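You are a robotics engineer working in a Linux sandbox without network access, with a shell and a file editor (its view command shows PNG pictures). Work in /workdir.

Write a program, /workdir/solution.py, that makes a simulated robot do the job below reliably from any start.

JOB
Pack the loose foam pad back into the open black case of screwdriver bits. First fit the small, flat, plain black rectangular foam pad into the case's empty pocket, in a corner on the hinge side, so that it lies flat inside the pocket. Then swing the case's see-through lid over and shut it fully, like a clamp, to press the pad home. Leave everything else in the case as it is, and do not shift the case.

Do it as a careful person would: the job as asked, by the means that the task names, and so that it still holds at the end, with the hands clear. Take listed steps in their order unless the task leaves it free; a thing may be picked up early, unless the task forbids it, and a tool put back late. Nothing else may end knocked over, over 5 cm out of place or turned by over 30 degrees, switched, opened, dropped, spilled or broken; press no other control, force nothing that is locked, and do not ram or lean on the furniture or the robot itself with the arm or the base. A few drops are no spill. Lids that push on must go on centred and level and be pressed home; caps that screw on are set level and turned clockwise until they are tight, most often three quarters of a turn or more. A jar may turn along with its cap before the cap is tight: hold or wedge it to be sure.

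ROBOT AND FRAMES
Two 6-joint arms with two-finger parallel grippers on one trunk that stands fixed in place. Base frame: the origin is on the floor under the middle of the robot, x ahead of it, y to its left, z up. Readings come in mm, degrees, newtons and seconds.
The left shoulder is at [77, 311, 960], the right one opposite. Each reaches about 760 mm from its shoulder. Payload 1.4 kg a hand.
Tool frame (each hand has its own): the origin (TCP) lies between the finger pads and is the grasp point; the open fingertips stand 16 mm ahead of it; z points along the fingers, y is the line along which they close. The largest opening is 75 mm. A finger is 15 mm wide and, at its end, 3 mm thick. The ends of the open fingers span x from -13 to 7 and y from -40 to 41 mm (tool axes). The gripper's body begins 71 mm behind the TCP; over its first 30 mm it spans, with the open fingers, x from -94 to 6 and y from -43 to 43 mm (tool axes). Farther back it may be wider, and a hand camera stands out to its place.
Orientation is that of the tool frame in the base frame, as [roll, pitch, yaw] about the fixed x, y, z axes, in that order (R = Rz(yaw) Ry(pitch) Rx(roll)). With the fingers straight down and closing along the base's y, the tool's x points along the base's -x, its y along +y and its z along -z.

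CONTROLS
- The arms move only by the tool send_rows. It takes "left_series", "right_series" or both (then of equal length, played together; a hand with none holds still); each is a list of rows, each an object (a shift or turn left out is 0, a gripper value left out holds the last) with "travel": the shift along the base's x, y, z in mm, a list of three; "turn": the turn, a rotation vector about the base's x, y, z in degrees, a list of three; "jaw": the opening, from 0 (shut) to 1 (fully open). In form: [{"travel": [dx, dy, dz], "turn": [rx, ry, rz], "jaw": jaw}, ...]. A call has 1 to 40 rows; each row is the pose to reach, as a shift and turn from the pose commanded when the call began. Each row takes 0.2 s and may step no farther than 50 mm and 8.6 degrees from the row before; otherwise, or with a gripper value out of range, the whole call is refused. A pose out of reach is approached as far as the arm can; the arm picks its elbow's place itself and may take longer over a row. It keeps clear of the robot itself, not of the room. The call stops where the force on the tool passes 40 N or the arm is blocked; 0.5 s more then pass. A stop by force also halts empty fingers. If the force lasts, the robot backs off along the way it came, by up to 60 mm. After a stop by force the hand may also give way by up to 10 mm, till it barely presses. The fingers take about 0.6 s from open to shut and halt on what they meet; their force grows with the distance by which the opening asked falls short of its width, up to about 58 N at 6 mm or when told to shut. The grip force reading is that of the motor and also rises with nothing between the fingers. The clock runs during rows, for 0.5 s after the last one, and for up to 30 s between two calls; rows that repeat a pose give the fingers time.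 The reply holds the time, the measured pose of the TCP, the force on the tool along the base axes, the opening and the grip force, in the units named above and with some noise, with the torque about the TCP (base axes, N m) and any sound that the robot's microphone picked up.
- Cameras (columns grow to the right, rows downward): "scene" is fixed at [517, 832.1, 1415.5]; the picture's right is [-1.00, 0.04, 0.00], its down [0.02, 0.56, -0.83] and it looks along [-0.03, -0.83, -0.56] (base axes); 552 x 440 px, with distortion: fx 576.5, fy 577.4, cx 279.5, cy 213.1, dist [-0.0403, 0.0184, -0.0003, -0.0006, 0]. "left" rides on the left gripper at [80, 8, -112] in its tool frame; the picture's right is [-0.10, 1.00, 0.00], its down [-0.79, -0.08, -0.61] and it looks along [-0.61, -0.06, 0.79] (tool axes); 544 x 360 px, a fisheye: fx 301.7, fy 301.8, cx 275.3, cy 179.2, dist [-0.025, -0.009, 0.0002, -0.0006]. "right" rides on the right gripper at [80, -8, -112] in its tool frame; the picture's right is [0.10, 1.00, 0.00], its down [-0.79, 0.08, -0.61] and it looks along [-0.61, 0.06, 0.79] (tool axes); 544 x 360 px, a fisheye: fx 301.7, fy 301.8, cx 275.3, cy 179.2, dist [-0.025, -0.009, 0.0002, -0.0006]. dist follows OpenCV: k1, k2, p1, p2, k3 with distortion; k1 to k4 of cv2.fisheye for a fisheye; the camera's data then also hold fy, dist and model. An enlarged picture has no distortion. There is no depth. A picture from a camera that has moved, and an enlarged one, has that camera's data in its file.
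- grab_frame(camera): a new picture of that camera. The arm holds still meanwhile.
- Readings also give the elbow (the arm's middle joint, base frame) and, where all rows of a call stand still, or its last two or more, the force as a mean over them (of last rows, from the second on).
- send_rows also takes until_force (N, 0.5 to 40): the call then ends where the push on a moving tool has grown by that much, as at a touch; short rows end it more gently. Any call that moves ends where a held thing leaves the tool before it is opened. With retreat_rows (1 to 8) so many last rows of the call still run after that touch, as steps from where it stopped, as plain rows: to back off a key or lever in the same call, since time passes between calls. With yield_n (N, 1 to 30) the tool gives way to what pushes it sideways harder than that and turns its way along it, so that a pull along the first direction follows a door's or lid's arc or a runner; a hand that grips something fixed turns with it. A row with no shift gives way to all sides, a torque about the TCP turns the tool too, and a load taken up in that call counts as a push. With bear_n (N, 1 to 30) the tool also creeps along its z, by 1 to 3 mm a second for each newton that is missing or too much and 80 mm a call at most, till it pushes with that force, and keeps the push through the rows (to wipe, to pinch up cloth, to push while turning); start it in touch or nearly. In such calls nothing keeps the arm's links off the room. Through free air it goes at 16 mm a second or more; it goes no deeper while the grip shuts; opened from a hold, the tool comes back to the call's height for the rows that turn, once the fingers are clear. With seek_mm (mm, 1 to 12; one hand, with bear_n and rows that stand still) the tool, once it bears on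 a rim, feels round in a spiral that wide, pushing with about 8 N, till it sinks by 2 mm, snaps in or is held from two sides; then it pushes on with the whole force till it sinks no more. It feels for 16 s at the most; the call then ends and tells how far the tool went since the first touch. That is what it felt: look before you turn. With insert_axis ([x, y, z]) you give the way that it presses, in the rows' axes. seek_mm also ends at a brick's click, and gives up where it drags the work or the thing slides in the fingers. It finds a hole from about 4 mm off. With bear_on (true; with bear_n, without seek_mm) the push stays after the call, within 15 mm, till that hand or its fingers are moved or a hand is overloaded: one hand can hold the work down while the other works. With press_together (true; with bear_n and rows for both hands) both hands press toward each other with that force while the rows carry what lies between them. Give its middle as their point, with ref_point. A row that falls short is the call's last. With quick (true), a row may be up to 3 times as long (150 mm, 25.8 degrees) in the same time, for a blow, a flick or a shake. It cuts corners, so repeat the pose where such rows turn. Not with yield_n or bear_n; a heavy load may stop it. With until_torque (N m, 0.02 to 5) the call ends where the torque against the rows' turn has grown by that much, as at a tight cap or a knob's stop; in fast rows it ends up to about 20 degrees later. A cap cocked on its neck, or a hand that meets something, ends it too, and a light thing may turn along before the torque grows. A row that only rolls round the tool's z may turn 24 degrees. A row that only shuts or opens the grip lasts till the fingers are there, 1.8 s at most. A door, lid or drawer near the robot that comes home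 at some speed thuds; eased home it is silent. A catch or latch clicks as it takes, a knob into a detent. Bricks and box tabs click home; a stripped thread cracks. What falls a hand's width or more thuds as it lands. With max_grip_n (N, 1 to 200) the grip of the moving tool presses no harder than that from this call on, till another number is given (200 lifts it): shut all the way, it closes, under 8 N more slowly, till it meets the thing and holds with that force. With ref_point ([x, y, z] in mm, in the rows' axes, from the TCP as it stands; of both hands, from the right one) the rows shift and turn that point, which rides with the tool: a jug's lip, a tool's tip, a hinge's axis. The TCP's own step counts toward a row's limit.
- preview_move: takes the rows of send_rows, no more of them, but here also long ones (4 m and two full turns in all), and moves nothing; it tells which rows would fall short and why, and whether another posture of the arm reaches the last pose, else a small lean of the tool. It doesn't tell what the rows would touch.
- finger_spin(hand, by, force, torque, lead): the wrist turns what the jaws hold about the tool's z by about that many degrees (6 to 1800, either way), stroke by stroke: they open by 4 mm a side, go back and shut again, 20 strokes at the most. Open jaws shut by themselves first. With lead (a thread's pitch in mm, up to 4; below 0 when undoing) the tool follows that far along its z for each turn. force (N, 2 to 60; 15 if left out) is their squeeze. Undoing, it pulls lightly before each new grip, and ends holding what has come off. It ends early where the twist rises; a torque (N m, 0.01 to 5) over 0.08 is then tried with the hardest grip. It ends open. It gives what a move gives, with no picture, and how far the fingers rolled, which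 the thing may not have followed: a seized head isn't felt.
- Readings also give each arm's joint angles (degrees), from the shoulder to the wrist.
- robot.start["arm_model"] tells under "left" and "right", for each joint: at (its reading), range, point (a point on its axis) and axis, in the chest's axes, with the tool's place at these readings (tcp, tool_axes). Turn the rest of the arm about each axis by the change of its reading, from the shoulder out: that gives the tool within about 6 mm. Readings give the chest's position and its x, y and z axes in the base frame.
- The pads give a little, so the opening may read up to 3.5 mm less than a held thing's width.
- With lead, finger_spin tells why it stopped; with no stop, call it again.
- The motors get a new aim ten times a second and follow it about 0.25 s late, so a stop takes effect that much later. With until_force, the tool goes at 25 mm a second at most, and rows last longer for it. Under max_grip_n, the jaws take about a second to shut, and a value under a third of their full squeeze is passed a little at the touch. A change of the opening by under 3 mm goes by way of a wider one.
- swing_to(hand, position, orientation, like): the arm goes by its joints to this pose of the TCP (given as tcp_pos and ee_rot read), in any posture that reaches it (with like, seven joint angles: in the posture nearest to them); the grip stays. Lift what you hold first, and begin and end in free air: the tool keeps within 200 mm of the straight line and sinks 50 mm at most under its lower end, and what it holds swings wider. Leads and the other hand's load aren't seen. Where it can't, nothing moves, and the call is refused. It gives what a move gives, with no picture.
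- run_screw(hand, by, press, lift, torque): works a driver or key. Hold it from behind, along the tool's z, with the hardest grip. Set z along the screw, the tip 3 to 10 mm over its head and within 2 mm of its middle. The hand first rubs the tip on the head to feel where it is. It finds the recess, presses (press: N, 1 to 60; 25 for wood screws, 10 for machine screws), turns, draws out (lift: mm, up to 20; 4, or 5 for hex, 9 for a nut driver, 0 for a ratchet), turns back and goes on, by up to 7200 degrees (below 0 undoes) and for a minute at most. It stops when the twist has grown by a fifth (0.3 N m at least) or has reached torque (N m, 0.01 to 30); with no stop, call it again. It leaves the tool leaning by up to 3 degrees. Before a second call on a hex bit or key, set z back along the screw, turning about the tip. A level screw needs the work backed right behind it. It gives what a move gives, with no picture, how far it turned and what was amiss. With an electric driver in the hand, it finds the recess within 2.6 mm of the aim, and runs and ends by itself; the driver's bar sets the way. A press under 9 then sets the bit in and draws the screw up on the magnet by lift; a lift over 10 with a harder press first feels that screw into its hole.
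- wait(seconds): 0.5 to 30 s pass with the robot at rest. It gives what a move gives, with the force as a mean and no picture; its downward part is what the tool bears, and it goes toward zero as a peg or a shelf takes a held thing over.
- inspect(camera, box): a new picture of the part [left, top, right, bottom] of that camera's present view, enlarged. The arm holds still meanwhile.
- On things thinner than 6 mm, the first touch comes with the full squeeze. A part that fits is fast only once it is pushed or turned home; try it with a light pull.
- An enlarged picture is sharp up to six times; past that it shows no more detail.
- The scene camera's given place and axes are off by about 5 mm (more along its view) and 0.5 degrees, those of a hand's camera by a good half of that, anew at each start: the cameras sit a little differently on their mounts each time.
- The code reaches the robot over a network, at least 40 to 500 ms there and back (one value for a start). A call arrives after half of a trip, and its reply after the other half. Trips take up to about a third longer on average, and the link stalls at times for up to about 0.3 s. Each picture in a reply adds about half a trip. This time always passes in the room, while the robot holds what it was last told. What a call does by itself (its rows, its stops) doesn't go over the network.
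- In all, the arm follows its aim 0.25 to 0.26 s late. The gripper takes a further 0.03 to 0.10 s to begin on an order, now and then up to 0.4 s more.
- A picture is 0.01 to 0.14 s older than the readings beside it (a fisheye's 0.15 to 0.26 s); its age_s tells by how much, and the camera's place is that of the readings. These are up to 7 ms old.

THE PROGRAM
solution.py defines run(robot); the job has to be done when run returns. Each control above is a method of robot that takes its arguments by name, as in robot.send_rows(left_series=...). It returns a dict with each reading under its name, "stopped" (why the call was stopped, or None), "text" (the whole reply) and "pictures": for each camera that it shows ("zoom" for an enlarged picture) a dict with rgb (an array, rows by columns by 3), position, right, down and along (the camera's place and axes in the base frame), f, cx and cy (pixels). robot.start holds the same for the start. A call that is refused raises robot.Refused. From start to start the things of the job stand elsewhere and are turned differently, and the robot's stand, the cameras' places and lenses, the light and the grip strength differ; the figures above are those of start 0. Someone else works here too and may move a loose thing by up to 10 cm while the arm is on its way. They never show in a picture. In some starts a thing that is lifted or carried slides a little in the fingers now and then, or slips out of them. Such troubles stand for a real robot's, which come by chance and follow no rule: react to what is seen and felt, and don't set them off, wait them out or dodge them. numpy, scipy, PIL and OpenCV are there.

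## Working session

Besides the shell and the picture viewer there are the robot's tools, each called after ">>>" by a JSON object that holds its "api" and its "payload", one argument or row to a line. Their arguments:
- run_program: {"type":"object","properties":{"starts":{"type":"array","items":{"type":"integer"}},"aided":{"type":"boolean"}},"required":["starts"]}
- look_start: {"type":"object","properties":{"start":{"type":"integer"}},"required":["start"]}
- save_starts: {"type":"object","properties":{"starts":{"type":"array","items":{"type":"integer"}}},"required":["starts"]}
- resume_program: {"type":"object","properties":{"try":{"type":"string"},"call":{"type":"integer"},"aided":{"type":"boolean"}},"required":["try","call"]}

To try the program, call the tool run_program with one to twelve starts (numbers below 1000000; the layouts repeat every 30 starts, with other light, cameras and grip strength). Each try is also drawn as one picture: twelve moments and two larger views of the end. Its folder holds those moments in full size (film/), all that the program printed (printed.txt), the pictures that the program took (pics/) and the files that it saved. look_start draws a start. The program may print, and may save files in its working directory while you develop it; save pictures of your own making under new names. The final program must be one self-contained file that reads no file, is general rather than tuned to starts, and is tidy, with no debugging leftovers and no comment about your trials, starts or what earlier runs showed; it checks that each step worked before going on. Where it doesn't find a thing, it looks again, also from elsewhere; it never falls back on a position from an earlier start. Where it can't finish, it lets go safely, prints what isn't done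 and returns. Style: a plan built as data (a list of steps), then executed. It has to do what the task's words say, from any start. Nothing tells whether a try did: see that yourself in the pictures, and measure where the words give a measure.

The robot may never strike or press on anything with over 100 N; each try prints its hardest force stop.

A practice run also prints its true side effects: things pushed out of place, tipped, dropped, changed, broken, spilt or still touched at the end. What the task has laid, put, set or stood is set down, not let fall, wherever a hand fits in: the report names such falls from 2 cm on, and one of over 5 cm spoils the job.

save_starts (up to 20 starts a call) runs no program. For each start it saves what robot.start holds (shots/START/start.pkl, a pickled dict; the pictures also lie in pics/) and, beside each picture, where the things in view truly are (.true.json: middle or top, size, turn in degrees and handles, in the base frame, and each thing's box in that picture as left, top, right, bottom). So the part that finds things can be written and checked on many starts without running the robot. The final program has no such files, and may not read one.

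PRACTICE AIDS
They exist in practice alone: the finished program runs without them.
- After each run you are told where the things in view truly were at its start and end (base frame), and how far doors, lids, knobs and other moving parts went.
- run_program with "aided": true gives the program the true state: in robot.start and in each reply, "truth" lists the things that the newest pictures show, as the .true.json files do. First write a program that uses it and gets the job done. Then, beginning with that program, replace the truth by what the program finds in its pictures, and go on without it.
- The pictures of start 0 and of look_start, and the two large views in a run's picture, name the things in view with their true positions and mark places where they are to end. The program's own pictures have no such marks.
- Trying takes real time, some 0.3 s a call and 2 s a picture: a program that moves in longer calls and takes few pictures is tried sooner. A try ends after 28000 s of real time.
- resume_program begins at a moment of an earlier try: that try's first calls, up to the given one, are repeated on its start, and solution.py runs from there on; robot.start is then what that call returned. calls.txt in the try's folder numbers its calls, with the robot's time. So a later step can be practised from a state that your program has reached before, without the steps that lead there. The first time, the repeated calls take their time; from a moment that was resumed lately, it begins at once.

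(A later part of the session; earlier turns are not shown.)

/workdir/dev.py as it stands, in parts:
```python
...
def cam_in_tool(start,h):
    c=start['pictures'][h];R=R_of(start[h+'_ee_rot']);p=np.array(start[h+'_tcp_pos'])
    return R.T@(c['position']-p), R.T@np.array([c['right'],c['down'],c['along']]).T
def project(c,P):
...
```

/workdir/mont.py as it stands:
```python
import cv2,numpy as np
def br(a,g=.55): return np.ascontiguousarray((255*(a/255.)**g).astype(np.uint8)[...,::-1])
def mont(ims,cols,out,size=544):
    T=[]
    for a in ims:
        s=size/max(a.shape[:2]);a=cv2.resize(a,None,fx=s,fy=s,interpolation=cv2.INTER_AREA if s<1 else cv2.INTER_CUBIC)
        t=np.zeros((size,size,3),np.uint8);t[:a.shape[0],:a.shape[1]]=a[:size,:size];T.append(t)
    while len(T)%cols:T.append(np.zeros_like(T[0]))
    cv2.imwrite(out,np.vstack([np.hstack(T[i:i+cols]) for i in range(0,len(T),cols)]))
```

```bash
mkdir -p /workdir/src; cd /workdir/src; cat > a_head.py <<'E'
"""Pack the foam pad into the bit case and shut the lid.

Units are mm, degrees and newtons. The case's frame has its origin on the table under the
middle of the empty pocket, x toward the hinge, y away from the bits and z up.
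"""
import cv2
import numpy as np
from scipy.ndimage import map_coordinates
from scipy.spatial.transform import Rotation

TABLE_Z = 720.0
WORK_AREA = ((250.0, 720.0), (-330.0, 430.0))

PAD_HALF = np.array([19.5, 15.5, 4.5])
PAD_ROUNDING = 2.0

CASE_X, CASE_Y, CASE_CORNER = (-70.0, 25.0), (-140.0, 20.0), 11.5
RIM_Z, FLOOR_Z, WALL, BEVEL = 22.0, 3.0, 3.0, 1.0
CROSS_DIVIDER_X, LONG_DIVIDER_Y, DIVIDER_Z = (-24.5, -20.5), (-20.7, -17.3), 21.5
LABEL_X, LABEL_Y, LABEL_Z = (-39.5, -27.2), (-11.3, 11.0), 12.5

UP = np.array([0.0, 0.0, 1.0])


class Unfinished(Exception):
    """A step could not be completed."""


E
cat > b_geom.py <<'E'
# ---------------------------------------------------------------- geometry

def turn(x=0.0, y=0.0, z=0.0):
    """Rotation by these angles about the fixed x, y and z axes, in that order."""
    return Rotation.from_euler("xyz", [x, y, z], degrees=True).as_matrix()


def turn_vector(rot):
    return Rotation.from_matrix(rot).as_rotvec(degrees=True)


def unit(v):
    return v / np.linalg.norm(v, axis=-1, keepdims=True)


def grid(*axes):
    """All combinations of the given values, one to a row."""
    return np.stack(np.meshgrid(*axes, indexing="ij"), -1).reshape(-1, len(axes)).astype(float)


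class Pose:
    """A rigid placement: calling it maps points, @ chains placements."""

    def __init__(self, pos=(0.0, 0.0, 0.0), rot=np.eye(3)):
        self.pos, self.rot = np.array(pos, float), np.array(rot, float)

    def __call__(self, points):
        return np.asarray(points, float) @ self.rot.T + self.pos

    def __matmul__(self, other):
        return Pose(self(other.pos), self.rot @ other.rot)

    def inverse(self):
        return Pose(-self.rot.T @ self.pos, self.rot.T)

    def shifted(self, shift):
        return Pose(self.pos + shift, self.rot)

    def offset_to(self, other):
        """Shift and rotation vector that lead to the other pose."""
        return np.r_[other.pos - self.pos, turn_vector(other.rot @ self.rot.T)]

    def moved(self, offset):
        return Pose(self.pos + offset[:3],
                    Rotation.from_rotvec(offset[3:], degrees=True).as_matrix() @ self.rot)

    @property
    def heading(self):
        return float(np.degrees(np.arctan2(self.rot[1, 0], self.rot[0, 0])))

    @property
    def slant(self):
        return float(np.degrees(np.arccos(np.clip(self.rot[2, 2], -1, 1))))


E
cat > c_view.py <<'E'
# ---------------------------------------------------------------- pictures

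class View:
    """A picture with its camera, and a mask of what is known to hide the scene."""

    def __init__(self, picture):
        self.data = picture
        self.rgb = np.asarray(picture["rgb"], np.float32)
        self.gray = cv2.GaussianBlur(self.rgb.mean(2), (0, 0), 0.6)
        self.camera = Pose(picture["position"],
                           np.column_stack([picture[k] for k in ("right", "down", "along")]))
        self.focal = picture["f"]
        self.clear = np.zeros(self.gray.shape, np.uint8)
        self.clear[2:-2, 2:-2] = 1

    def pixels(self, points):
        x, y, z = np.moveaxis((points - self.camera.pos) @ self.camera.rot, -1, 0)
        k = self.data.get("dist")
        if self.data.get("model") == "fisheye":
            r = np.hypot(x, y) + 1e-9
            a = np.minimum(np.arctan2(r, z), 1.4)
            scale = a * (1 + k[0] * a**2 + k[1] * a**4 + k[2] * a**6 + k[3] * a**8) / r
        else:
            scale = 1 / np.maximum(z, 1e-3)
            if k is not None:
                r2 = np.minimum((x * x + y * y) * scale**2, 1.0)
                scale = scale * (1 + k[0] * r2 + k[1] * r2**2)
        return np.stack([self.data["cx"] + self.focal * scale * x,
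                         self.data["cy"] + self.data.get("fy", self.focal) * scale * y], -1)

    def sample(self, points, image=None):
        uv = self.pixels(points)
        return map_coordinates(self.gray if image is None else image, [uv[..., 1], uv[..., 0]],
                               order=1, mode="nearest")

    def sees(self, points):
        uv = self.pixels(points)
        return map_coordinates(self.clear, [uv[..., 1], uv[..., 0]], order=0) > 0

    def hide(self, corners, margin):
        """Marks the picture of the convex body with these corners as hidden."""
        between = (corners[:, None] + corners[None]).reshape(-1, 3) / 2
        hull = cv2.convexHull(np.clip(self.pixels(between), -3000, 3000).astype(np.int32))
        depth = np.linalg.norm(corners - self.camera.pos, axis=1).mean()
        cv2.fillConvexPoly(self.clear, hull, 0)
        cv2.polylines(self.clear, [hull], True, 0, max(1, int(2 * margin * self.focal / depth)))


def edge_rows(points, tangents, bright, contrast, sigma):
    """Edge samples: place, direction, the brighter side, least contrast, uncertainty."""
    count = len(points)
    return np.column_stack([points, np.broadcast_to(tangents, (count, 3)),
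                            np.broadcast_to(bright, (count, 3)),
                            np.full(count, contrast), np.full(count, sigma)])


def line_edge(start, end, bright, contrast, sigma, spacing=1.5):
    start, end = np.array(start, float), np.array(end, float)
    count = max(2, int(np.linalg.norm(end - start) / spacing))
    steps = (np.arange(count)[:, None] + 0.5) / count
    return edge_rows(start + steps * (end - start), unit(end - start), bright, contrast, sigma)


def silhouette(corners, rounding, eye, contrast, sigma, spacing):
    """Outline of a dark convex body, the hull of its corners grown by the rounding."""
    middle = corners.mean(0)
    ahead = unit(middle - eye)
    side = unit(np.cross(ahead, [0.31, 0.52, 0.09]))
    rays = corners - eye
    flat = rays @ np.column_stack([side, np.cross(ahead, side)]) / (rays @ ahead)[:, None]
    starts = corners[cv2.convexHull(flat.astype(np.float32), returnPoints=False)[:, 0]]
    spans = np.roll(starts, -1, 0) - starts
    lengths = np.linalg.norm(spans, axis=1)
    outward = unit(np.cross(spans, starts - eye))
    outward *= np.sign(((starts - middle) * outward).sum(1))[:, None]
    counts = np.maximum(1, np.round(lengths / spacing)).astype(int)
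    which = np.repeat(np.arange(len(starts)), counts)
    steps = np.concatenate([(np.arange(n) + 0.5) / n for n in counts])[:, None]
    points = starts[which] + steps * spans[which] + rounding * outward[which]
    return edge_rows(points, unit(spans)[which], outward[which], contrast, sigma)


def find_edges(view, rows, pose, reach):
    """Searches the picture across each edge sample.

    Gives the samples' places, search directions, offsets found (NaN where there is no
    edge) and uncertainties, for the samples that are in view.
    """
    points, tangents = pose(rows[:, :3]), rows[:, 3:6] @ pose.rot.T
    rays = points - view.camera.pos
    across = unit(np.cross(tangents, rays))
    across *= np.sign((across * (rows[:, 6:9] @ pose.rot.T)).sum(1) + 1e-9)[:, None]
    pixel = np.linalg.norm(rays, axis=1) / view.focal
    seen = view.sees(points) & view.sees(points + 3 * pixel[:, None] * across)
    points, tangents, across, pixel, rows = (a[seen] for a in (points, tangents, across, pixel, rows))
    if not len(points):
        return points, across, pixel, pixel
    step = max(0.6 * np.median(pixel), reach / 24)
    offsets = step * np.arange(-int(reach / step) - 4, int(reach / step) + 5)
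    line = points[:, None] + offsets[None, :, None] * across[:, None]
    profile = sum(view.sample(line + (k * 1.5 * pixel[:, None] * tangents)[:, None])
                  for k in (-1, 0, 1)) / 3
    rise = profile[:, 4:] - profile[:, :-4]
    offsets = offsets[2:-2]
    peaks = (rise[:, 1:-1] >= rise[:, :-2]) & (rise[:, 1:-1] >= rise[:, 2:])
    near = np.exp(-0.5 * (offsets[1:-1] / (reach + step)) ** 2)
    best = np.argmax(peaks * rise[:, 1:-1] * near, axis=1) + 1
    index = np.arange(len(points))
    before, top, after = (rise[index, best + k] for k in (-1, 0, 1))
    found = offsets[best] + step * 0.5 * (before - after) / np.minimum(before - 2 * top + after, -1e-6)
    level = profile[index, best + 2] + 8
    good = peaks[index, best - 1] & (top / level > rows[:, 9])
    return points, across, np.where(good, found, np.nan), np.hypot(rows[:, 10], 0.3 * pixel)


def fit_pose(views, outline, start, spread, reaches, pivot=(0, 0, 0)):
    """Fits a body's edges to the views, searching less far in each round.

    The spread tells how far the pose may lie from the start, in mm and degrees along the
    base's axes. Gives the pose and the share of the edges in view that agree with it.
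    """
    to_pivot = Pose(pivot)
    anchor = pose = start @ to_pivot
    prior = np.diag(1 / np.asarray(spread, float) ** 2)
    share = 0.0
    for reach in reaches:
        body = pose @ to_pivot.inverse()
        parts = [find_edges(v, outline(body.inverse()(v.camera.pos)), body, reach) for v in views]
        points, across, found, sigma = (np.concatenate(a) for a in zip(*parts))
        good = ~np.isnan(found)
        if good.sum() < 8:
            return body, 0.0
        jac = np.hstack([across, np.radians(np.cross(points - pose.pos, across))])[good]
        found, sigma = found[good], sigma[good]
        pull, change = prior @ pose.offset_to(anchor), np.zeros(6)
        for tolerance in reach * np.array([1, 0.6, 0.4, 0.25, 0.2, 0.2]):
            scale = np.hypot(sigma, tolerance)
            weight = 1 / (4 * scale**2 * (1 + ((found - jac @ change) / scale) ** 2) ** 2)
            change = np.linalg.solve(jac.T * weight @ jac + prior, jac.T @ (weight * found) + pull)
        pose = pose.moved(change)
        share = np.sum(np.abs(found - jac @ change) < 2 * sigma + 0.15) / len(good)
    return pose @ to_pivot.inverse(), float(share)


E
cat > d_models.py <<'E'
# ---------------------------------------------------------------- shapes

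def rounded_rectangle(xs, ys, radius, inset):
    """Corner arcs of a rounded rectangle, drawn in by the inset, and their outward normals."""
    angles = np.radians(np.arange(4)[:, None] * 90 + np.linspace(0, 90, 6))
    normals = np.stack([np.cos(angles), np.sin(angles)], -1)
    centres = np.array([[xs[1] - radius, ys[1] - radius], [xs[0] + radius, ys[1] - radius],
                        [xs[0] + radius, ys[0] + radius], [xs[1] - radius, ys[0] + radius]])
    return (centres[:, None] + (radius - inset) * normals).reshape(-1, 2)


def at_height(points, z):
    return np.column_stack([points, np.full(len(points), z)])


def case_corners():
    ring = rounded_rectangle(CASE_X, CASE_Y, CASE_CORNER, BEVEL)
    return np.vstack([at_height(ring, BEVEL), at_height(ring, RIM_Z - BEVEL)])


def case_outline(eye):
    """The case against the table; on the hinge side the lid makes the edge less sure."""
    rows = silhouette(case_corners(), BEVEL, eye, 0.3, 0.15, 2.0)
    by_hinge = rows[:, 0] > CASE_X[1] - 2
    rows[by_hinge, 10] = 0.4
    return rows[~(by_hinge & (rows[:, 1] < LONG_DIVIDER_Y[1]))]


def case_details(eye):
    """The outline, the magnetiser's label and the lit tops of the dividers."""
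    inner_x, inner_y = (CASE_X[0] + WALL, CASE_X[1] - WALL), CASE_Y[1] - WALL
    rows = [case_outline(eye)]
    for side, sign in ((0, 1), (1, -1)):
        x, y = CROSS_DIVIDER_X[side], LONG_DIVIDER_Y[side]
        rows.append(line_edge([x, LONG_DIVIDER_Y[1] + 2, DIVIDER_Z], [x, inner_y - 2, DIVIDER_Z],
                              [sign, 0, 0], 0.05, 0.2))
        rows.append(line_edge([inner_x[0] + 2, y, DIVIDER_Z], [inner_x[1] - 2, y, DIVIDER_Z],
                              [0, sign, 0], 0.05, 0.3, 3.0))
        x, y = LABEL_X[side], LABEL_Y[side]
        rows.append(line_edge([x, LABEL_Y[0] + 1, LABEL_Z], [x, LABEL_Y[1] - 1, LABEL_Z],
                              [sign, 0, 0], 0.2, 0.2))
        rows.append(line_edge([LABEL_X[0] + 1, y, LABEL_Z], [LABEL_X[1] - 1, y, LABEL_Z],
                              [0, sign, 0], 0.2, 0.15, 1.0))
    return np.vstack(rows)


def pad_corners(inset=0.0):
    return grid([-1, 1], [-1, 1], [-1, 1]) * (PAD_HALF - inset)


def pad_outline(eye):
    return silhouette(pad_corners(PAD_ROUNDING), PAD_ROUNDING, eye, 0.15, 0.1, 1.0)


E
cd /workdir; cat > lib.py <<'E'
import glob,pickle,json,os,sys
exec(''.join(open(f).read() for f in sorted(glob.glob('/workdir/src/*.py'))))
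from mont import *
np.set_printoptions(precision=2,suppress=True,linewidth=200)
def draw(view,items,g=.6,reach=1.):
    a=br(view.rgb,g);a[view.clear==0]=a[view.clear==0]*np.array([1,.85,.85])
    for outline,pose in items:
        P,A,F,S=find_edges(view,outline(pose.inverse()(view.camera.pos)),pose,reach)
        for u,f,s in zip(view.pixels(P),F,S):
            cv2.circle(a,tuple(int(x) for x in u*16),16,(0,0,255) if np.isnan(f) else (0,255,0) if abs(f)<2*s+.15 else (0,200,255),-1,cv2.LINE_AA,4)
    return a
def tool_of(r,h): return Pose(r[h+'_tcp_pos'],turn(*r[h+'_ee_rot']))
E
cat > t9.py <<'E'
from lib import *
import time
log=pickle.load(open('runs/009_start11/log.pkl','rb'))
pose=Pose([542,-40,720]);ims=[];first=True
for tag,p,r,z in log:
    if z is None: continue
    v=View(z);t=time.time()
    if first:
        pose,sh=fit_pose([v],case_details,pose,[10,10,6,3,3,3],[10,8,6,4,3,2,1.5,1],(-20,0,20));first=False
    pose,sh=fit_pose([v],case_details,pose,[3,3,3,2,2,2],[3,2,1.5,1,.7,.7],(-20,0,20))
    print(tag,pose([0,0,22])-[542,-40,742],turn_vector(pose.rot),'%.2f'%sh,'%.2f'%(time.time()-t),np.delete(r['right_joint angles'],2))
    ims.append(draw(v,[(case_details,pose)]))
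mont([ims[0],ims[-1]],2,'pics/a.png',800)
E
OMP_NUM_THREADS=1 python3 t9.py
```

```text
zero [ 1.91 -9.28 -4.73] [-1.02 -3.09  5.07] 0.76 0.08 [ 30.2  60.6  59.7  38.9 102.1  28.2]
zero [ 1.9  -9.28 -4.7 ] [-1.03 -3.06  5.05] 0.77 0.03 [ 30.2  60.6  59.7  38.9 102.1  28.2]
zero [ 1.88 -9.32 -4.77] [-1.05 -3.06  5.  ] 0.78 0.03 [ 30.2  60.7  59.6  38.9 102.1  28.2]
again [ 1.69 -9.86 -4.22] [-1.07 -3.34  5.17] 0.76 0.03 [ 30.2  60.7  59.1  38.7 102.1  28.1]
again [ 1.64 -9.77 -4.15] [-0.97 -3.32  5.26] 0.75 0.03 [ 30.3  60.7  59.1  38.7 102.1  28.2]
again [  1.72 -10.06  -4.06] [-0.67 -3.34  5.43] 0.73 0.03 [ 30.3  60.7  59.   38.8 102.1  28.2]
again2 [-0.03 -7.75 -5.7 ] [-0.82 -3.64  5.08] 0.78 0.03 [ 29.9  60.7  59.4  38.8 101.9  27.5]
again2 [ 0.49 -7.62 -4.83] [-0.79 -3.64  5.06] 0.78 0.03 [ 29.9  60.7  59.4  39.  101.8  27.4]
again2 [ 0.45 -7.84 -4.46] [-1.08 -3.99  5.14] 0.77 0.05 [ 29.9  60.3  59.5  38.6 101.8  27.5]
y [ 0.39 -7.77 -4.46] [-1.14 -4.04  5.17] 0.76 0.05 [ 29.9  60.3  59.5  38.6 101.8  27.5]
y [ 0.46 -7.67 -4.42] [-1.21 -3.9   5.23] 0.77 0.03 [ 30.   60.4  59.5  38.6 101.8  27.5]
y [ 0.77 -7.4  -4.49] [-1.04 -3.66  5.16] 0.79 0.03 [ 30.1  60.8  59.2  38.7 101.8  27.6]
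y [ 0.51 -6.71 -4.76] [-0.67 -3.32  5.42] 0.77 0.03 [ 30.2  61.   58.8  38.7 101.8  27.8]
y [ 0.58 -7.28 -4.17] [-0.63 -3.32  5.38] 0.76 0.03 [ 30.2  61.1  58.7  38.7 101.8  27.8]
y [ 0.75 -7.28 -4.14] [-0.69 -3.16  5.52] 0.76 0.03 [ 30.4  61.5  58.1  39.  101.8  28. ]
y [ 1.   -7.43 -4.07] [-0.46 -3.46  5.8 ] 0.74 0.04 [ 30.4  61.7  57.6  39.3 101.8  28. ]
y [ 1.53 -7.46 -4.49] [-0.42 -3.61  5.91] 0.73 0.03 [ 30.6  61.7  57.6  39.3 101.8  28.1]
-y [ 1.64 -7.52 -4.57] [-0.38 -3.67  5.87] 0.75 0.03 [ 30.6  61.7  57.6  39.3 101.8  28.1]
-y [ 1.75 -7.7  -4.57] [-0.32 -3.69  5.92] 0.74 0.03 [ 30.5  61.7  57.5  39.3 101.8  28.1]
-y [ 1.73 -8.14 -4.34] [-0.02 -3.74  6.06] 0.72 0.03 [ 30.5  61.6  57.6  39.2 101.8  28.1]
-y [ 1.88 -8.27 -4.23] [-0.23 -3.47  5.77] 0.73 0.03 [ 30.5  61.6  58.   39.1 101.8  28.1]
-y [ 2.08 -8.69 -4.17] [-0.3  -3.32  5.78] 0.73 0.03 [ 30.4  61.6  58.   39.1 101.8  28.1]
-y [ 1.89 -9.26 -4.23] [-0.08 -3.21  5.7 ] 0.74 0.03 [ 30.3  61.6  58.   39.1 101.8  28.1]
-y [ 2.36 -9.45 -4.32] [-0.22 -3.2   5.58] 0.74 0.03 [ 30.3  61.6  58.3  38.9 101.8  28.1]
-y [ 2.79 -9.78 -4.64] [-0.37 -3.11  5.48] 0.74 0.03 [ 30.3  61.6  58.7  38.8 101.8  28.1]
-y [ 2.87 -9.52 -4.92] [-0.79 -2.79  5.25] 0.73 0.03 [ 30.2  61.5  59.4  38.4 101.8  28.1]
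-y [ 2.72 -9.65 -5.17] [-0.86 -2.49  4.96] 0.77 0.03 [ 30.2  61.5  59.7  38.3 101.8  28. ]
-y [ 2.79 -9.61 -5.09] [-0.91 -2.46  4.92] 0.76 0.03 [ 30.1  61.5  59.7  38.3 101.8  28. ]
-y [  5.57 -10.06  -7.86] [-2.65 -2.7   3.49] 0.82 0.03 [ 30.   61.4  60.1  38.1 101.8  27.9]
x [  5.63 -10.04  -7.32] [-3.92 -3.4   2.78] 0.79 0.03 [ 30.   61.4  60.   38.1 101.8  27.8]
x [  5.49 -10.09  -7.53] [-4.07 -3.3   2.76] 0.81 0.04 [ 30.   61.4  60.   38.1 101.8  27.8]
x [  5.02 -10.18  -6.95] [-3.66 -3.32  2.67] 0.80 0.03 [ 29.9  61.5  59.8  38.2 101.8  27.8]
x [  4.18 -10.57  -6.17] [-3.39 -3.59  2.72] 0.78 0.03 [ 29.9  61.6  59.2  38.4 101.8  27.7]
x [  3.6  -10.84  -5.78] [-3.28 -3.64  2.61] 0.77 0.03 [ 29.7  61.6  59.2  38.4 101.8  27.6]
x [  3.92 -10.91  -5.14] [-3.28 -4.12  2.65] 0.77 0.04 [ 29.7  61.7  58.3  38.8 101.8  27.5]
-x [  3.63 -11.01  -5.24] [-3.26 -4.22  2.64] 0.77 0.03 [ 29.7  61.7  58.3  38.8 101.8  27.5]
-x [  3.49 -11.03  -5.27] [-3.32 -4.19  2.64] 0.77 0.03 [ 29.7  61.6  58.4  38.7 101.8  27.5]
-x [  3.26 -10.77  -5.67] [-3.3  -4.    2.62] 0.78 0.03 [ 29.7  61.5  58.9  38.5 101.8  27.5]
-x [  2.99 -10.48  -5.7 ] [-3.27 -3.79  2.62] 0.77 0.03 [ 29.7  61.5  59.2  38.4 101.8  27.5]
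-x [ 3.15 -9.96 -5.9 ] [-3.28 -3.41  2.63] 0.78 0.03 [ 29.7  61.4  59.7  38.1 101.8  27.5]
-x [ 3.05 -9.93 -6.51] [-3.41 -3.05  2.61] 0.76 0.03 [ 29.7  61.3  60.4  37.9 101.8  27.5]
-x [ 2.97 -9.1  -6.28] [-3.4  -3.04  2.67] 0.78 0.03 [ 29.8  61.4  60.4  37.9 101.8  27.5]
-x [ 4.66 -8.51 -8.56] [-3.69 -0.96  3.04] 0.85 0.03 [ 29.8  61.3  60.6  37.8 101.8  27.5]
-z [ 4.68 -8.61 -8.87] [-3.55 -0.13  3.08] 0.87 0.03 [ 29.8  61.1  61.2  37.5 101.8  27.5]
-z [ 4.16 -8.29 -9.12] [-3.06  1.55  3.47] 0.91 0.03 [ 29.8  61.1  61.2  37.4 101.8  27.5]
-z [ 4.08 -8.09 -9.3 ] [-2.73  2.55  3.63] 0.92 0.03 [ 29.8  61.1  61.2  37.4 101.8  27.5]
-z [ 3.89 -8.1  -9.4 ] [-2.45  3.2   3.74] 0.91 0.03 [ 29.8  61.1  61.2  37.4 101.8  27.5]
-z [ 4.19 -8.33 -9.55] [-2.46  3.31  3.75] 0.92 0.03 [ 29.8  61.1  61.4  37.  101.8  27.5]
-z [ 3.58 -8.13 -9.84] [-2.35  3.99  3.82] 0.94 0.03 [ 29.8  61.   61.8  36.6 101.8  27.5]
```

View /workdir/pics/a.png

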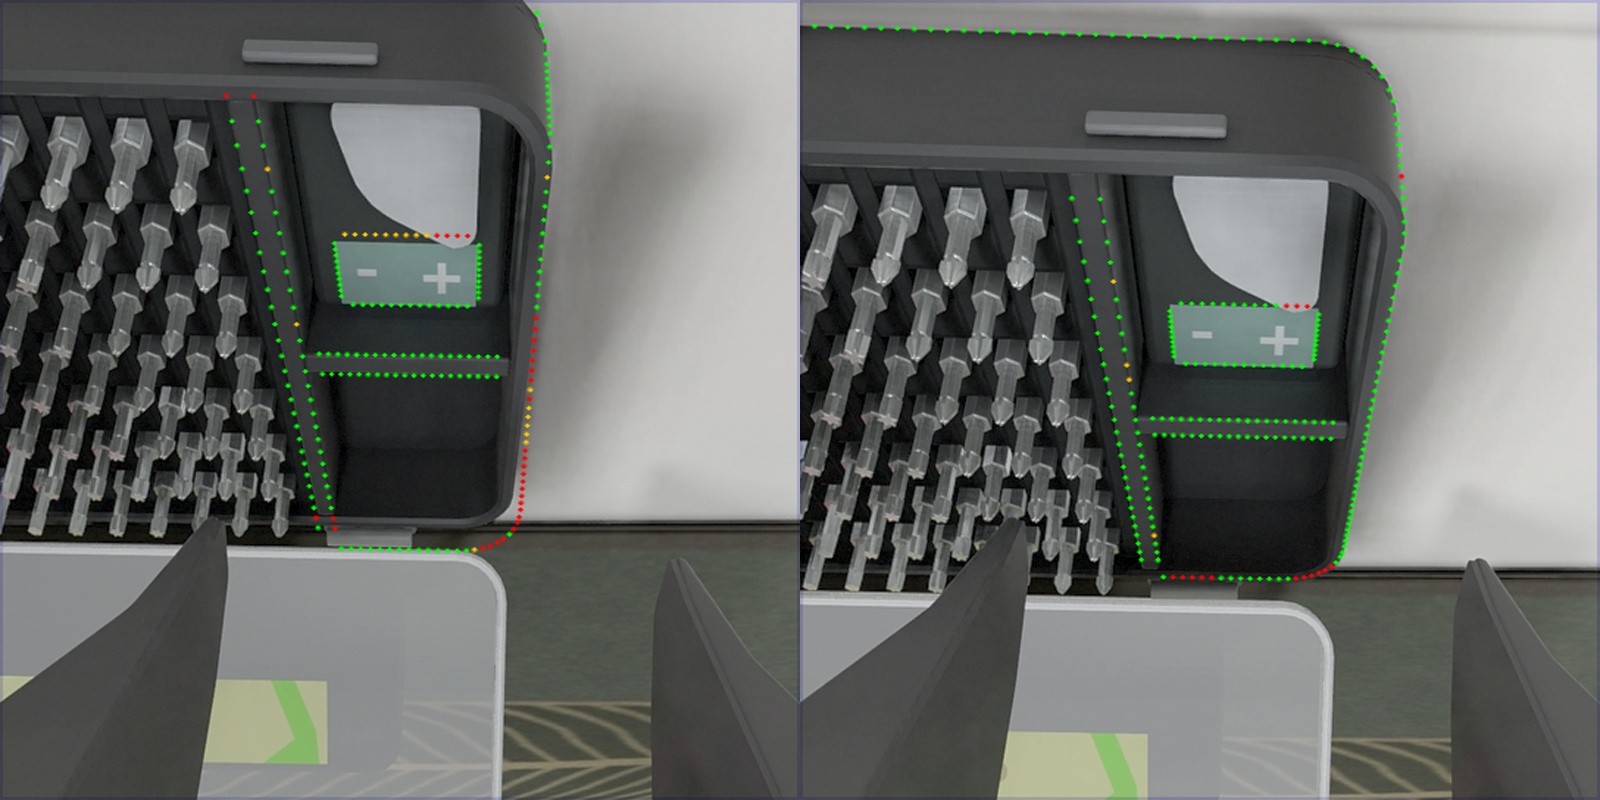

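```bash
cd /workdir && ls && for f in src/*.py; do echo "=== $f"; cat $f; done
```

```text
__pycache__
dev.py
fit1.pkl
fit1.py
fit2.pkl
fit2.py
kin.py
lib.py
mont.py
pics
runs
shots
solution.py
src
start0
t1.py
t2.py
t3.py
t4.py
t5.py
t6.py
t7.py
t8.py
t9.py
=== src/a_head.py
"""Pack the foam pad into the bit case and shut the lid.

Units are mm, degrees and newtons. The case's frame has its origin on the table under the
middle of the empty pocket, x toward the hinge, y away from the bits and z up.
"""
import cv2
import numpy as np
from scipy.ndimage import map_coordinates
from scipy.spatial.transform import Rotation

TABLE_Z = 720.0
WORK_AREA = ((250.0, 720.0), (-330.0, 430.0))

PAD_HALF = np.array([19.5, 15.5, 4.5])
PAD_ROUNDING = 2.0

CASE_X, CASE_Y, CASE_CORNER = (-70.0, 25.0), (-140.0, 20.0), 11.5
RIM_Z, FLOOR_Z, WALL, BEVEL = 22.0, 3.0, 3.0, 1.0
CROSS_DIVIDER_X, LONG_DIVIDER_Y, DIVIDER_Z = (-24.5, -20.5), (-20.7, -17.3), 21.5
LABEL_X, LABEL_Y, LABEL_Z = (-39.5, -27.2), (-11.3, 11.0), 12.5

UP = np.array([0.0, 0.0, 1.0])


class Unfinished(Exception):
    """A step could not be completed."""


=== src/b_geom.py
# ---------------------------------------------------------------- geometry

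def turn(x=0.0, y=0.0, z=0.0):
    """Rotation by these angles about the fixed x, y and z axes, in that order."""
    return Rotation.from_euler("xyz", [x, y, z], degrees=True).as_matrix()


def turn_vector(rot):
    return Rotation.from_matrix(rot).as_rotvec(degrees=True)


def unit(v):
    return v / np.linalg.norm(v, axis=-1, keepdims=True)


def grid(*axes):
    """All combinations of the given values, one to a row."""
    return np.stack(np.meshgrid(*axes, indexing="ij"), -1).reshape(-1, len(axes)).astype(float)


class Pose:
    """A rigid placement: calling it maps points, @ chains placements."""

    def __init__(self, pos=(0.0, 0.0, 0.0), rot=np.eye(3)):
        self.pos, self.rot = np.array(pos, float), np.array(rot, float)

    def __call__(self, points):
        return np.asarray(points, float) @ self.rot.T + self.pos

    def __matmul__(self, other):
        return Pose(self(other.pos), self.rot @ other.rot)

    def inverse(self):
        return Pose(-self.rot.T @ self.pos, self.rot.T)

    def shifted(self, shift):
        return Pose(self.pos + shift, self.rot)

    def offset_to(self, other):
        """Shift and rotation vector that lead to the other pose."""
        return np.r_[other.pos - self.pos, turn_vector(other.rot @ self.rot.T)]

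    def moved(self, offset):
        return Pose(self.pos + offset[:3],
                    Rotation.from_rotvec(offset[3:], degrees=True).as_matrix() @ self.rot)

    @property
    def heading(self):
        return float(np.degrees(np.arctan2(self.rot[1, 0], self.rot[0, 0])))

    @property
    def slant(self):
        return float(np.degrees(np.arccos(np.clip(self.rot[2, 2], -1, 1))))


=== src/c_view.py
# ---------------------------------------------------------------- pictures

class View:
    """A picture with its camera, and a mask of what is known to hide the scene."""

    def __init__(self, picture):
        self.data = picture
        self.rgb = np.asarray(picture["rgb"], np.float32)
        self.gray = cv2.GaussianBlur(self.rgb.mean(2), (0, 0), 0.6)
        self.camera = Pose(picture["position"],
                           np.column_stack([picture[k] for k in ("right", "down", "along")]))
        self.focal = picture["f"]
        self.clear = np.zeros(self.gray.shape, np.uint8)
        self.clear[2:-2, 2:-2] = 1

    def pixels(self, points):
        x, y, z = np.moveaxis((points - self.camera.pos) @ self.camera.rot, -1, 0)
        k = self.data.get("dist")
        if self.data.get("model") == "fisheye":
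            r = np.hypot(x, y) + 1e-9
            a = np.minimum(np.arctan2(r, z), 1.4)
            scale = a * (1 + k[0] * a**2 + k[1] * a**4 + k[2] * a**6 + k[3] * a**8) / r
        else:
            scale = 1 / np.maximum(z, 1e-3)
            if k is not None:
                r2 = np.minimum((x * x + y * y) * scale**2, 1.0)
                scale = scale * (1 + k[0] * r2 + k[1] * r2**2)
        return np.stack([self.data["cx"] + self.focal * scale * x,
                         self.data["cy"] + self.data.get("fy", self.focal) * scale * y], -1)

    def sample(self, points, image=None):
        uv = self.pixels(points)
        return map_coordinates(self.gray if image is None else image, [uv[..., 1], uv[..., 0]],
                               order=1, mode="nearest")

    def sees(self, points):
        uv = self.pixels(points)
        return map_coordinates(self.clear, [uv[..., 1], uv[..., 0]], order=0) > 0

    def hide(self, corners, margin):
        """Marks the picture of the convex body with these corners as hidden."""
        between = (corners[:, None] + corners[None]).reshape(-1, 3) / 2
        hull = cv2.convexHull(np.clip(self.pixels(between), -3000, 3000).astype(np.int32))
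        depth = np.linalg.norm(corners - self.camera.pos, axis=1).mean()
        cv2.fillConvexPoly(self.clear, hull, 0)
        cv2.polylines(self.clear, [hull], True, 0, max(1, int(2 * margin * self.focal / depth)))


def edge_rows(points, tangents, bright, contrast, sigma):
    """Edge samples: place, direction, the brighter side, least contrast, uncertainty."""
    count = len(points)
    return np.column_stack([points, np.broadcast_to(tangents, (count, 3)),
                            np.broadcast_to(bright, (count, 3)),
                            np.full(count, contrast), np.full(count, sigma)])


def line_edge(start, end, bright, contrast, sigma, spacing=1.5):
    start, end = np.array(start, float), np.array(end, float)
    count = max(2, int(np.linalg.norm(end - start) / spacing))
    steps = (np.arange(count)[:, None] + 0.5) / count
    return edge_rows(start + steps * (end - start), unit(end - start), bright, contrast, sigma)


def silhouette(corners, rounding, eye, contrast, sigma, spacing):
    """Outline of a dark convex body, the hull of its corners grown by the rounding."""
    middle = corners.mean(0)
    ahead = unit(middle - eye)
    side = unit(np.cross(ahead, [0.31, 0.52, 0.09]))
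    rays = corners - eye
    flat = rays @ np.column_stack([side, np.cross(ahead, side)]) / (rays @ ahead)[:, None]
    starts = corners[cv2.convexHull(flat.astype(np.float32), returnPoints=False)[:, 0]]
    spans = np.roll(starts, -1, 0) - starts
    lengths = np.linalg.norm(spans, axis=1)
    outward = unit(np.cross(spans, starts - eye))
    outward *= np.sign(((starts - middle) * outward).sum(1))[:, None]
    counts = np.maximum(1, np.round(lengths / spacing)).astype(int)
    which = np.repeat(np.arange(len(starts)), counts)
    steps = np.concatenate([(np.arange(n) + 0.5) / n for n in counts])[:, None]
    points = starts[which] + steps * spans[which] + rounding * outward[which]
    return edge_rows(points, unit(spans)[which], outward[which], contrast, sigma)


def find_edges(view, rows, pose, reach):
    """Searches the picture across each edge sample.

    Gives the samples' places, search directions, offsets found (NaN where there is no
    edge) and uncertainties, for the samples that are in view.
    """
    points, tangents = pose(rows[:, :3]), rows[:, 3:6] @ pose.rot.T
    rays = points - view.camera.pos
    across = unit(np.cross(tangents, rays))
    across *= np.sign((across * (rows[:, 6:9] @ pose.rot.T)).sum(1) + 1e-9)[:, None]
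    pixel = np.linalg.norm(rays, axis=1) / view.focal
    seen = view.sees(points) & view.sees(points + 3 * pixel[:, None] * across)
    points, tangents, across, pixel, rows = (a[seen] for a in (points, tangents, across, pixel, rows))
    if not len(points):
        return points, across, pixel, pixel
    step = max(0.6 * np.median(pixel), reach / 24)
    offsets = step * np.arange(-int(reach / step) - 4, int(reach / step) + 5)
    line = points[:, None] + offsets[None, :, None] * across[:, None]
    profile = sum(view.sample(line + (k * 1.5 * pixel[:, None] * tangents)[:, None])
                  for k in (-1, 0, 1)) / 3
    rise = profile[:, 4:] - profile[:, :-4]
    offsets = offsets[2:-2]
    peaks = (rise[:, 1:-1] >= rise[:, :-2]) & (rise[:, 1:-1] >= rise[:, 2:])
    near = np.exp(-0.5 * (offsets[1:-1] / (reach + step)) ** 2)
    best = np.argmax(peaks * rise[:, 1:-1] * near, axis=1) + 1
    index = np.arange(len(points))
    before, top, after = (rise[index, best + k] for k in (-1, 0, 1))
    found = offsets[best] + step * 0.5 * (before - after) / np.minimum(before - 2 * top + after, -1e-6)
    level = profile[index, best + 2] + 8
    good = peaks[index, best - 1] & (top / level > rows[:, 9])
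    return points, across, np.where(good, found, np.nan), np.hypot(rows[:, 10], 0.3 * pixel)


def fit_pose(views, outline, start, spread, reaches, pivot=(0, 0, 0)):
    """Fits a body's edges to the views, searching less far in each round.

    The spread tells how far the pose may lie from the start, in mm and degrees along the
    base's axes. Gives the pose and the share of the edges in view that agree with it.
    """
    to_pivot = Pose(pivot)
    anchor = pose = start @ to_pivot
    prior = np.diag(1 / np.asarray(spread, float) ** 2)
    share = 0.0
    for reach in reaches:
        body = pose @ to_pivot.inverse()
        parts = [find_edges(v, outline(body.inverse()(v.camera.pos)), body, reach) for v in views]
        points, across, found, sigma = (np.concatenate(a) for a in zip(*parts))
        good = ~np.isnan(found)
        if good.sum() < 8:
            return body, 0.0
        jac = np.hstack([across, np.radians(np.cross(points - pose.pos, across))])[good]
        found, sigma = found[good], sigma[good]
        pull, change = prior @ pose.offset_to(anchor), np.zeros(6)
        for tolerance in reach * np.array([1, 0.6, 0.4, 0.25, 0.2, 0.2]):
            scale = np.hypot(sigma, tolerance)
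            weight = 1 / (4 * scale**2 * (1 + ((found - jac @ change) / scale) ** 2) ** 2)
            change = np.linalg.solve(jac.T * weight @ jac + prior, jac.T @ (weight * found) + pull)
        pose = pose.moved(change)
        share = np.sum(np.abs(found - jac @ change) < 2 * sigma + 0.15) / len(good)
    return pose @ to_pivot.inverse(), float(share)


=== src/d_models.py
# ---------------------------------------------------------------- shapes

def rounded_rectangle(xs, ys, radius, inset):
    """Corner arcs of a rounded rectangle, drawn in by the inset, and their outward normals."""
    angles = np.radians(np.arange(4)[:, None] * 90 + np.linspace(0, 90, 6))
    normals = np.stack([np.cos(angles), np.sin(angles)], -1)
    centres = np.array([[xs[1] - radius, ys[1] - radius], [xs[0] + radius, ys[1] - radius],
                        [xs[0] + radius, ys[0] + radius], [xs[1] - radius, ys[0] + radius]])
    return (centres[:, None] + (radius - inset) * normals).reshape(-1, 2)


def at_height(points, z):
    return np.column_stack([points, np.full(len(points), z)])


def case_corners():
    ring = rounded_rectangle(CASE_X, CASE_Y, CASE_CORNER, BEVEL)
    return np.vstack([at_height(ring, BEVEL), at_height(ring, RIM_Z - BEVEL)])


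def case_outline(eye):
    """The case against the table; on the hinge side the lid makes the edge less sure."""
    rows = silhouette(case_corners(), BEVEL, eye, 0.3, 0.15, 2.0)
    by_hinge = rows[:, 0] > CASE_X[1] - 2
    rows[by_hinge, 10] = 0.4
    return rows[~(by_hinge & (rows[:, 1] < LONG_DIVIDER_Y[1]))]


def case_details(eye):
    """The outline, the magnetiser's label and the lit tops of the dividers."""
    inner_x, inner_y = (CASE_X[0] + WALL, CASE_X[1] - WALL), CASE_Y[1] - WALL
    rows = [case_outline(eye)]
    for side, sign in ((0, 1), (1, -1)):
        x, y = CROSS_DIVIDER_X[side], LONG_DIVIDER_Y[side]
        rows.append(line_edge([x, LONG_DIVIDER_Y[1] + 2, DIVIDER_Z], [x, inner_y - 2, DIVIDER_Z],
                              [sign, 0, 0], 0.05, 0.2))
        rows.append(line_edge([inner_x[0] + 2, y, DIVIDER_Z], [inner_x[1] - 2, y, DIVIDER_Z],
                              [0, sign, 0], 0.05, 0.3, 3.0))
        x, y = LABEL_X[side], LABEL_Y[side]
        rows.append(line_edge([x, LABEL_Y[0] + 1, LABEL_Z], [x, LABEL_Y[1] - 1, LABEL_Z],
                              [sign, 0, 0], 0.2, 0.2))
        rows.append(line_edge([LABEL_X[0] + 1, y, LABEL_Z], [LABEL_X[1] - 1, y, LABEL_Z],
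                              [0, sign, 0], 0.2, 0.15, 1.0))
    return np.vstack(rows)


def pad_corners(inset=0.0):
    return grid([-1, 1], [-1, 1], [-1, 1]) * (PAD_HALF - inset)


def pad_outline(eye):
    return silhouette(pad_corners(PAD_ROUNDING), PAD_ROUNDING, eye, 0.15, 0.1, 1.0)
```

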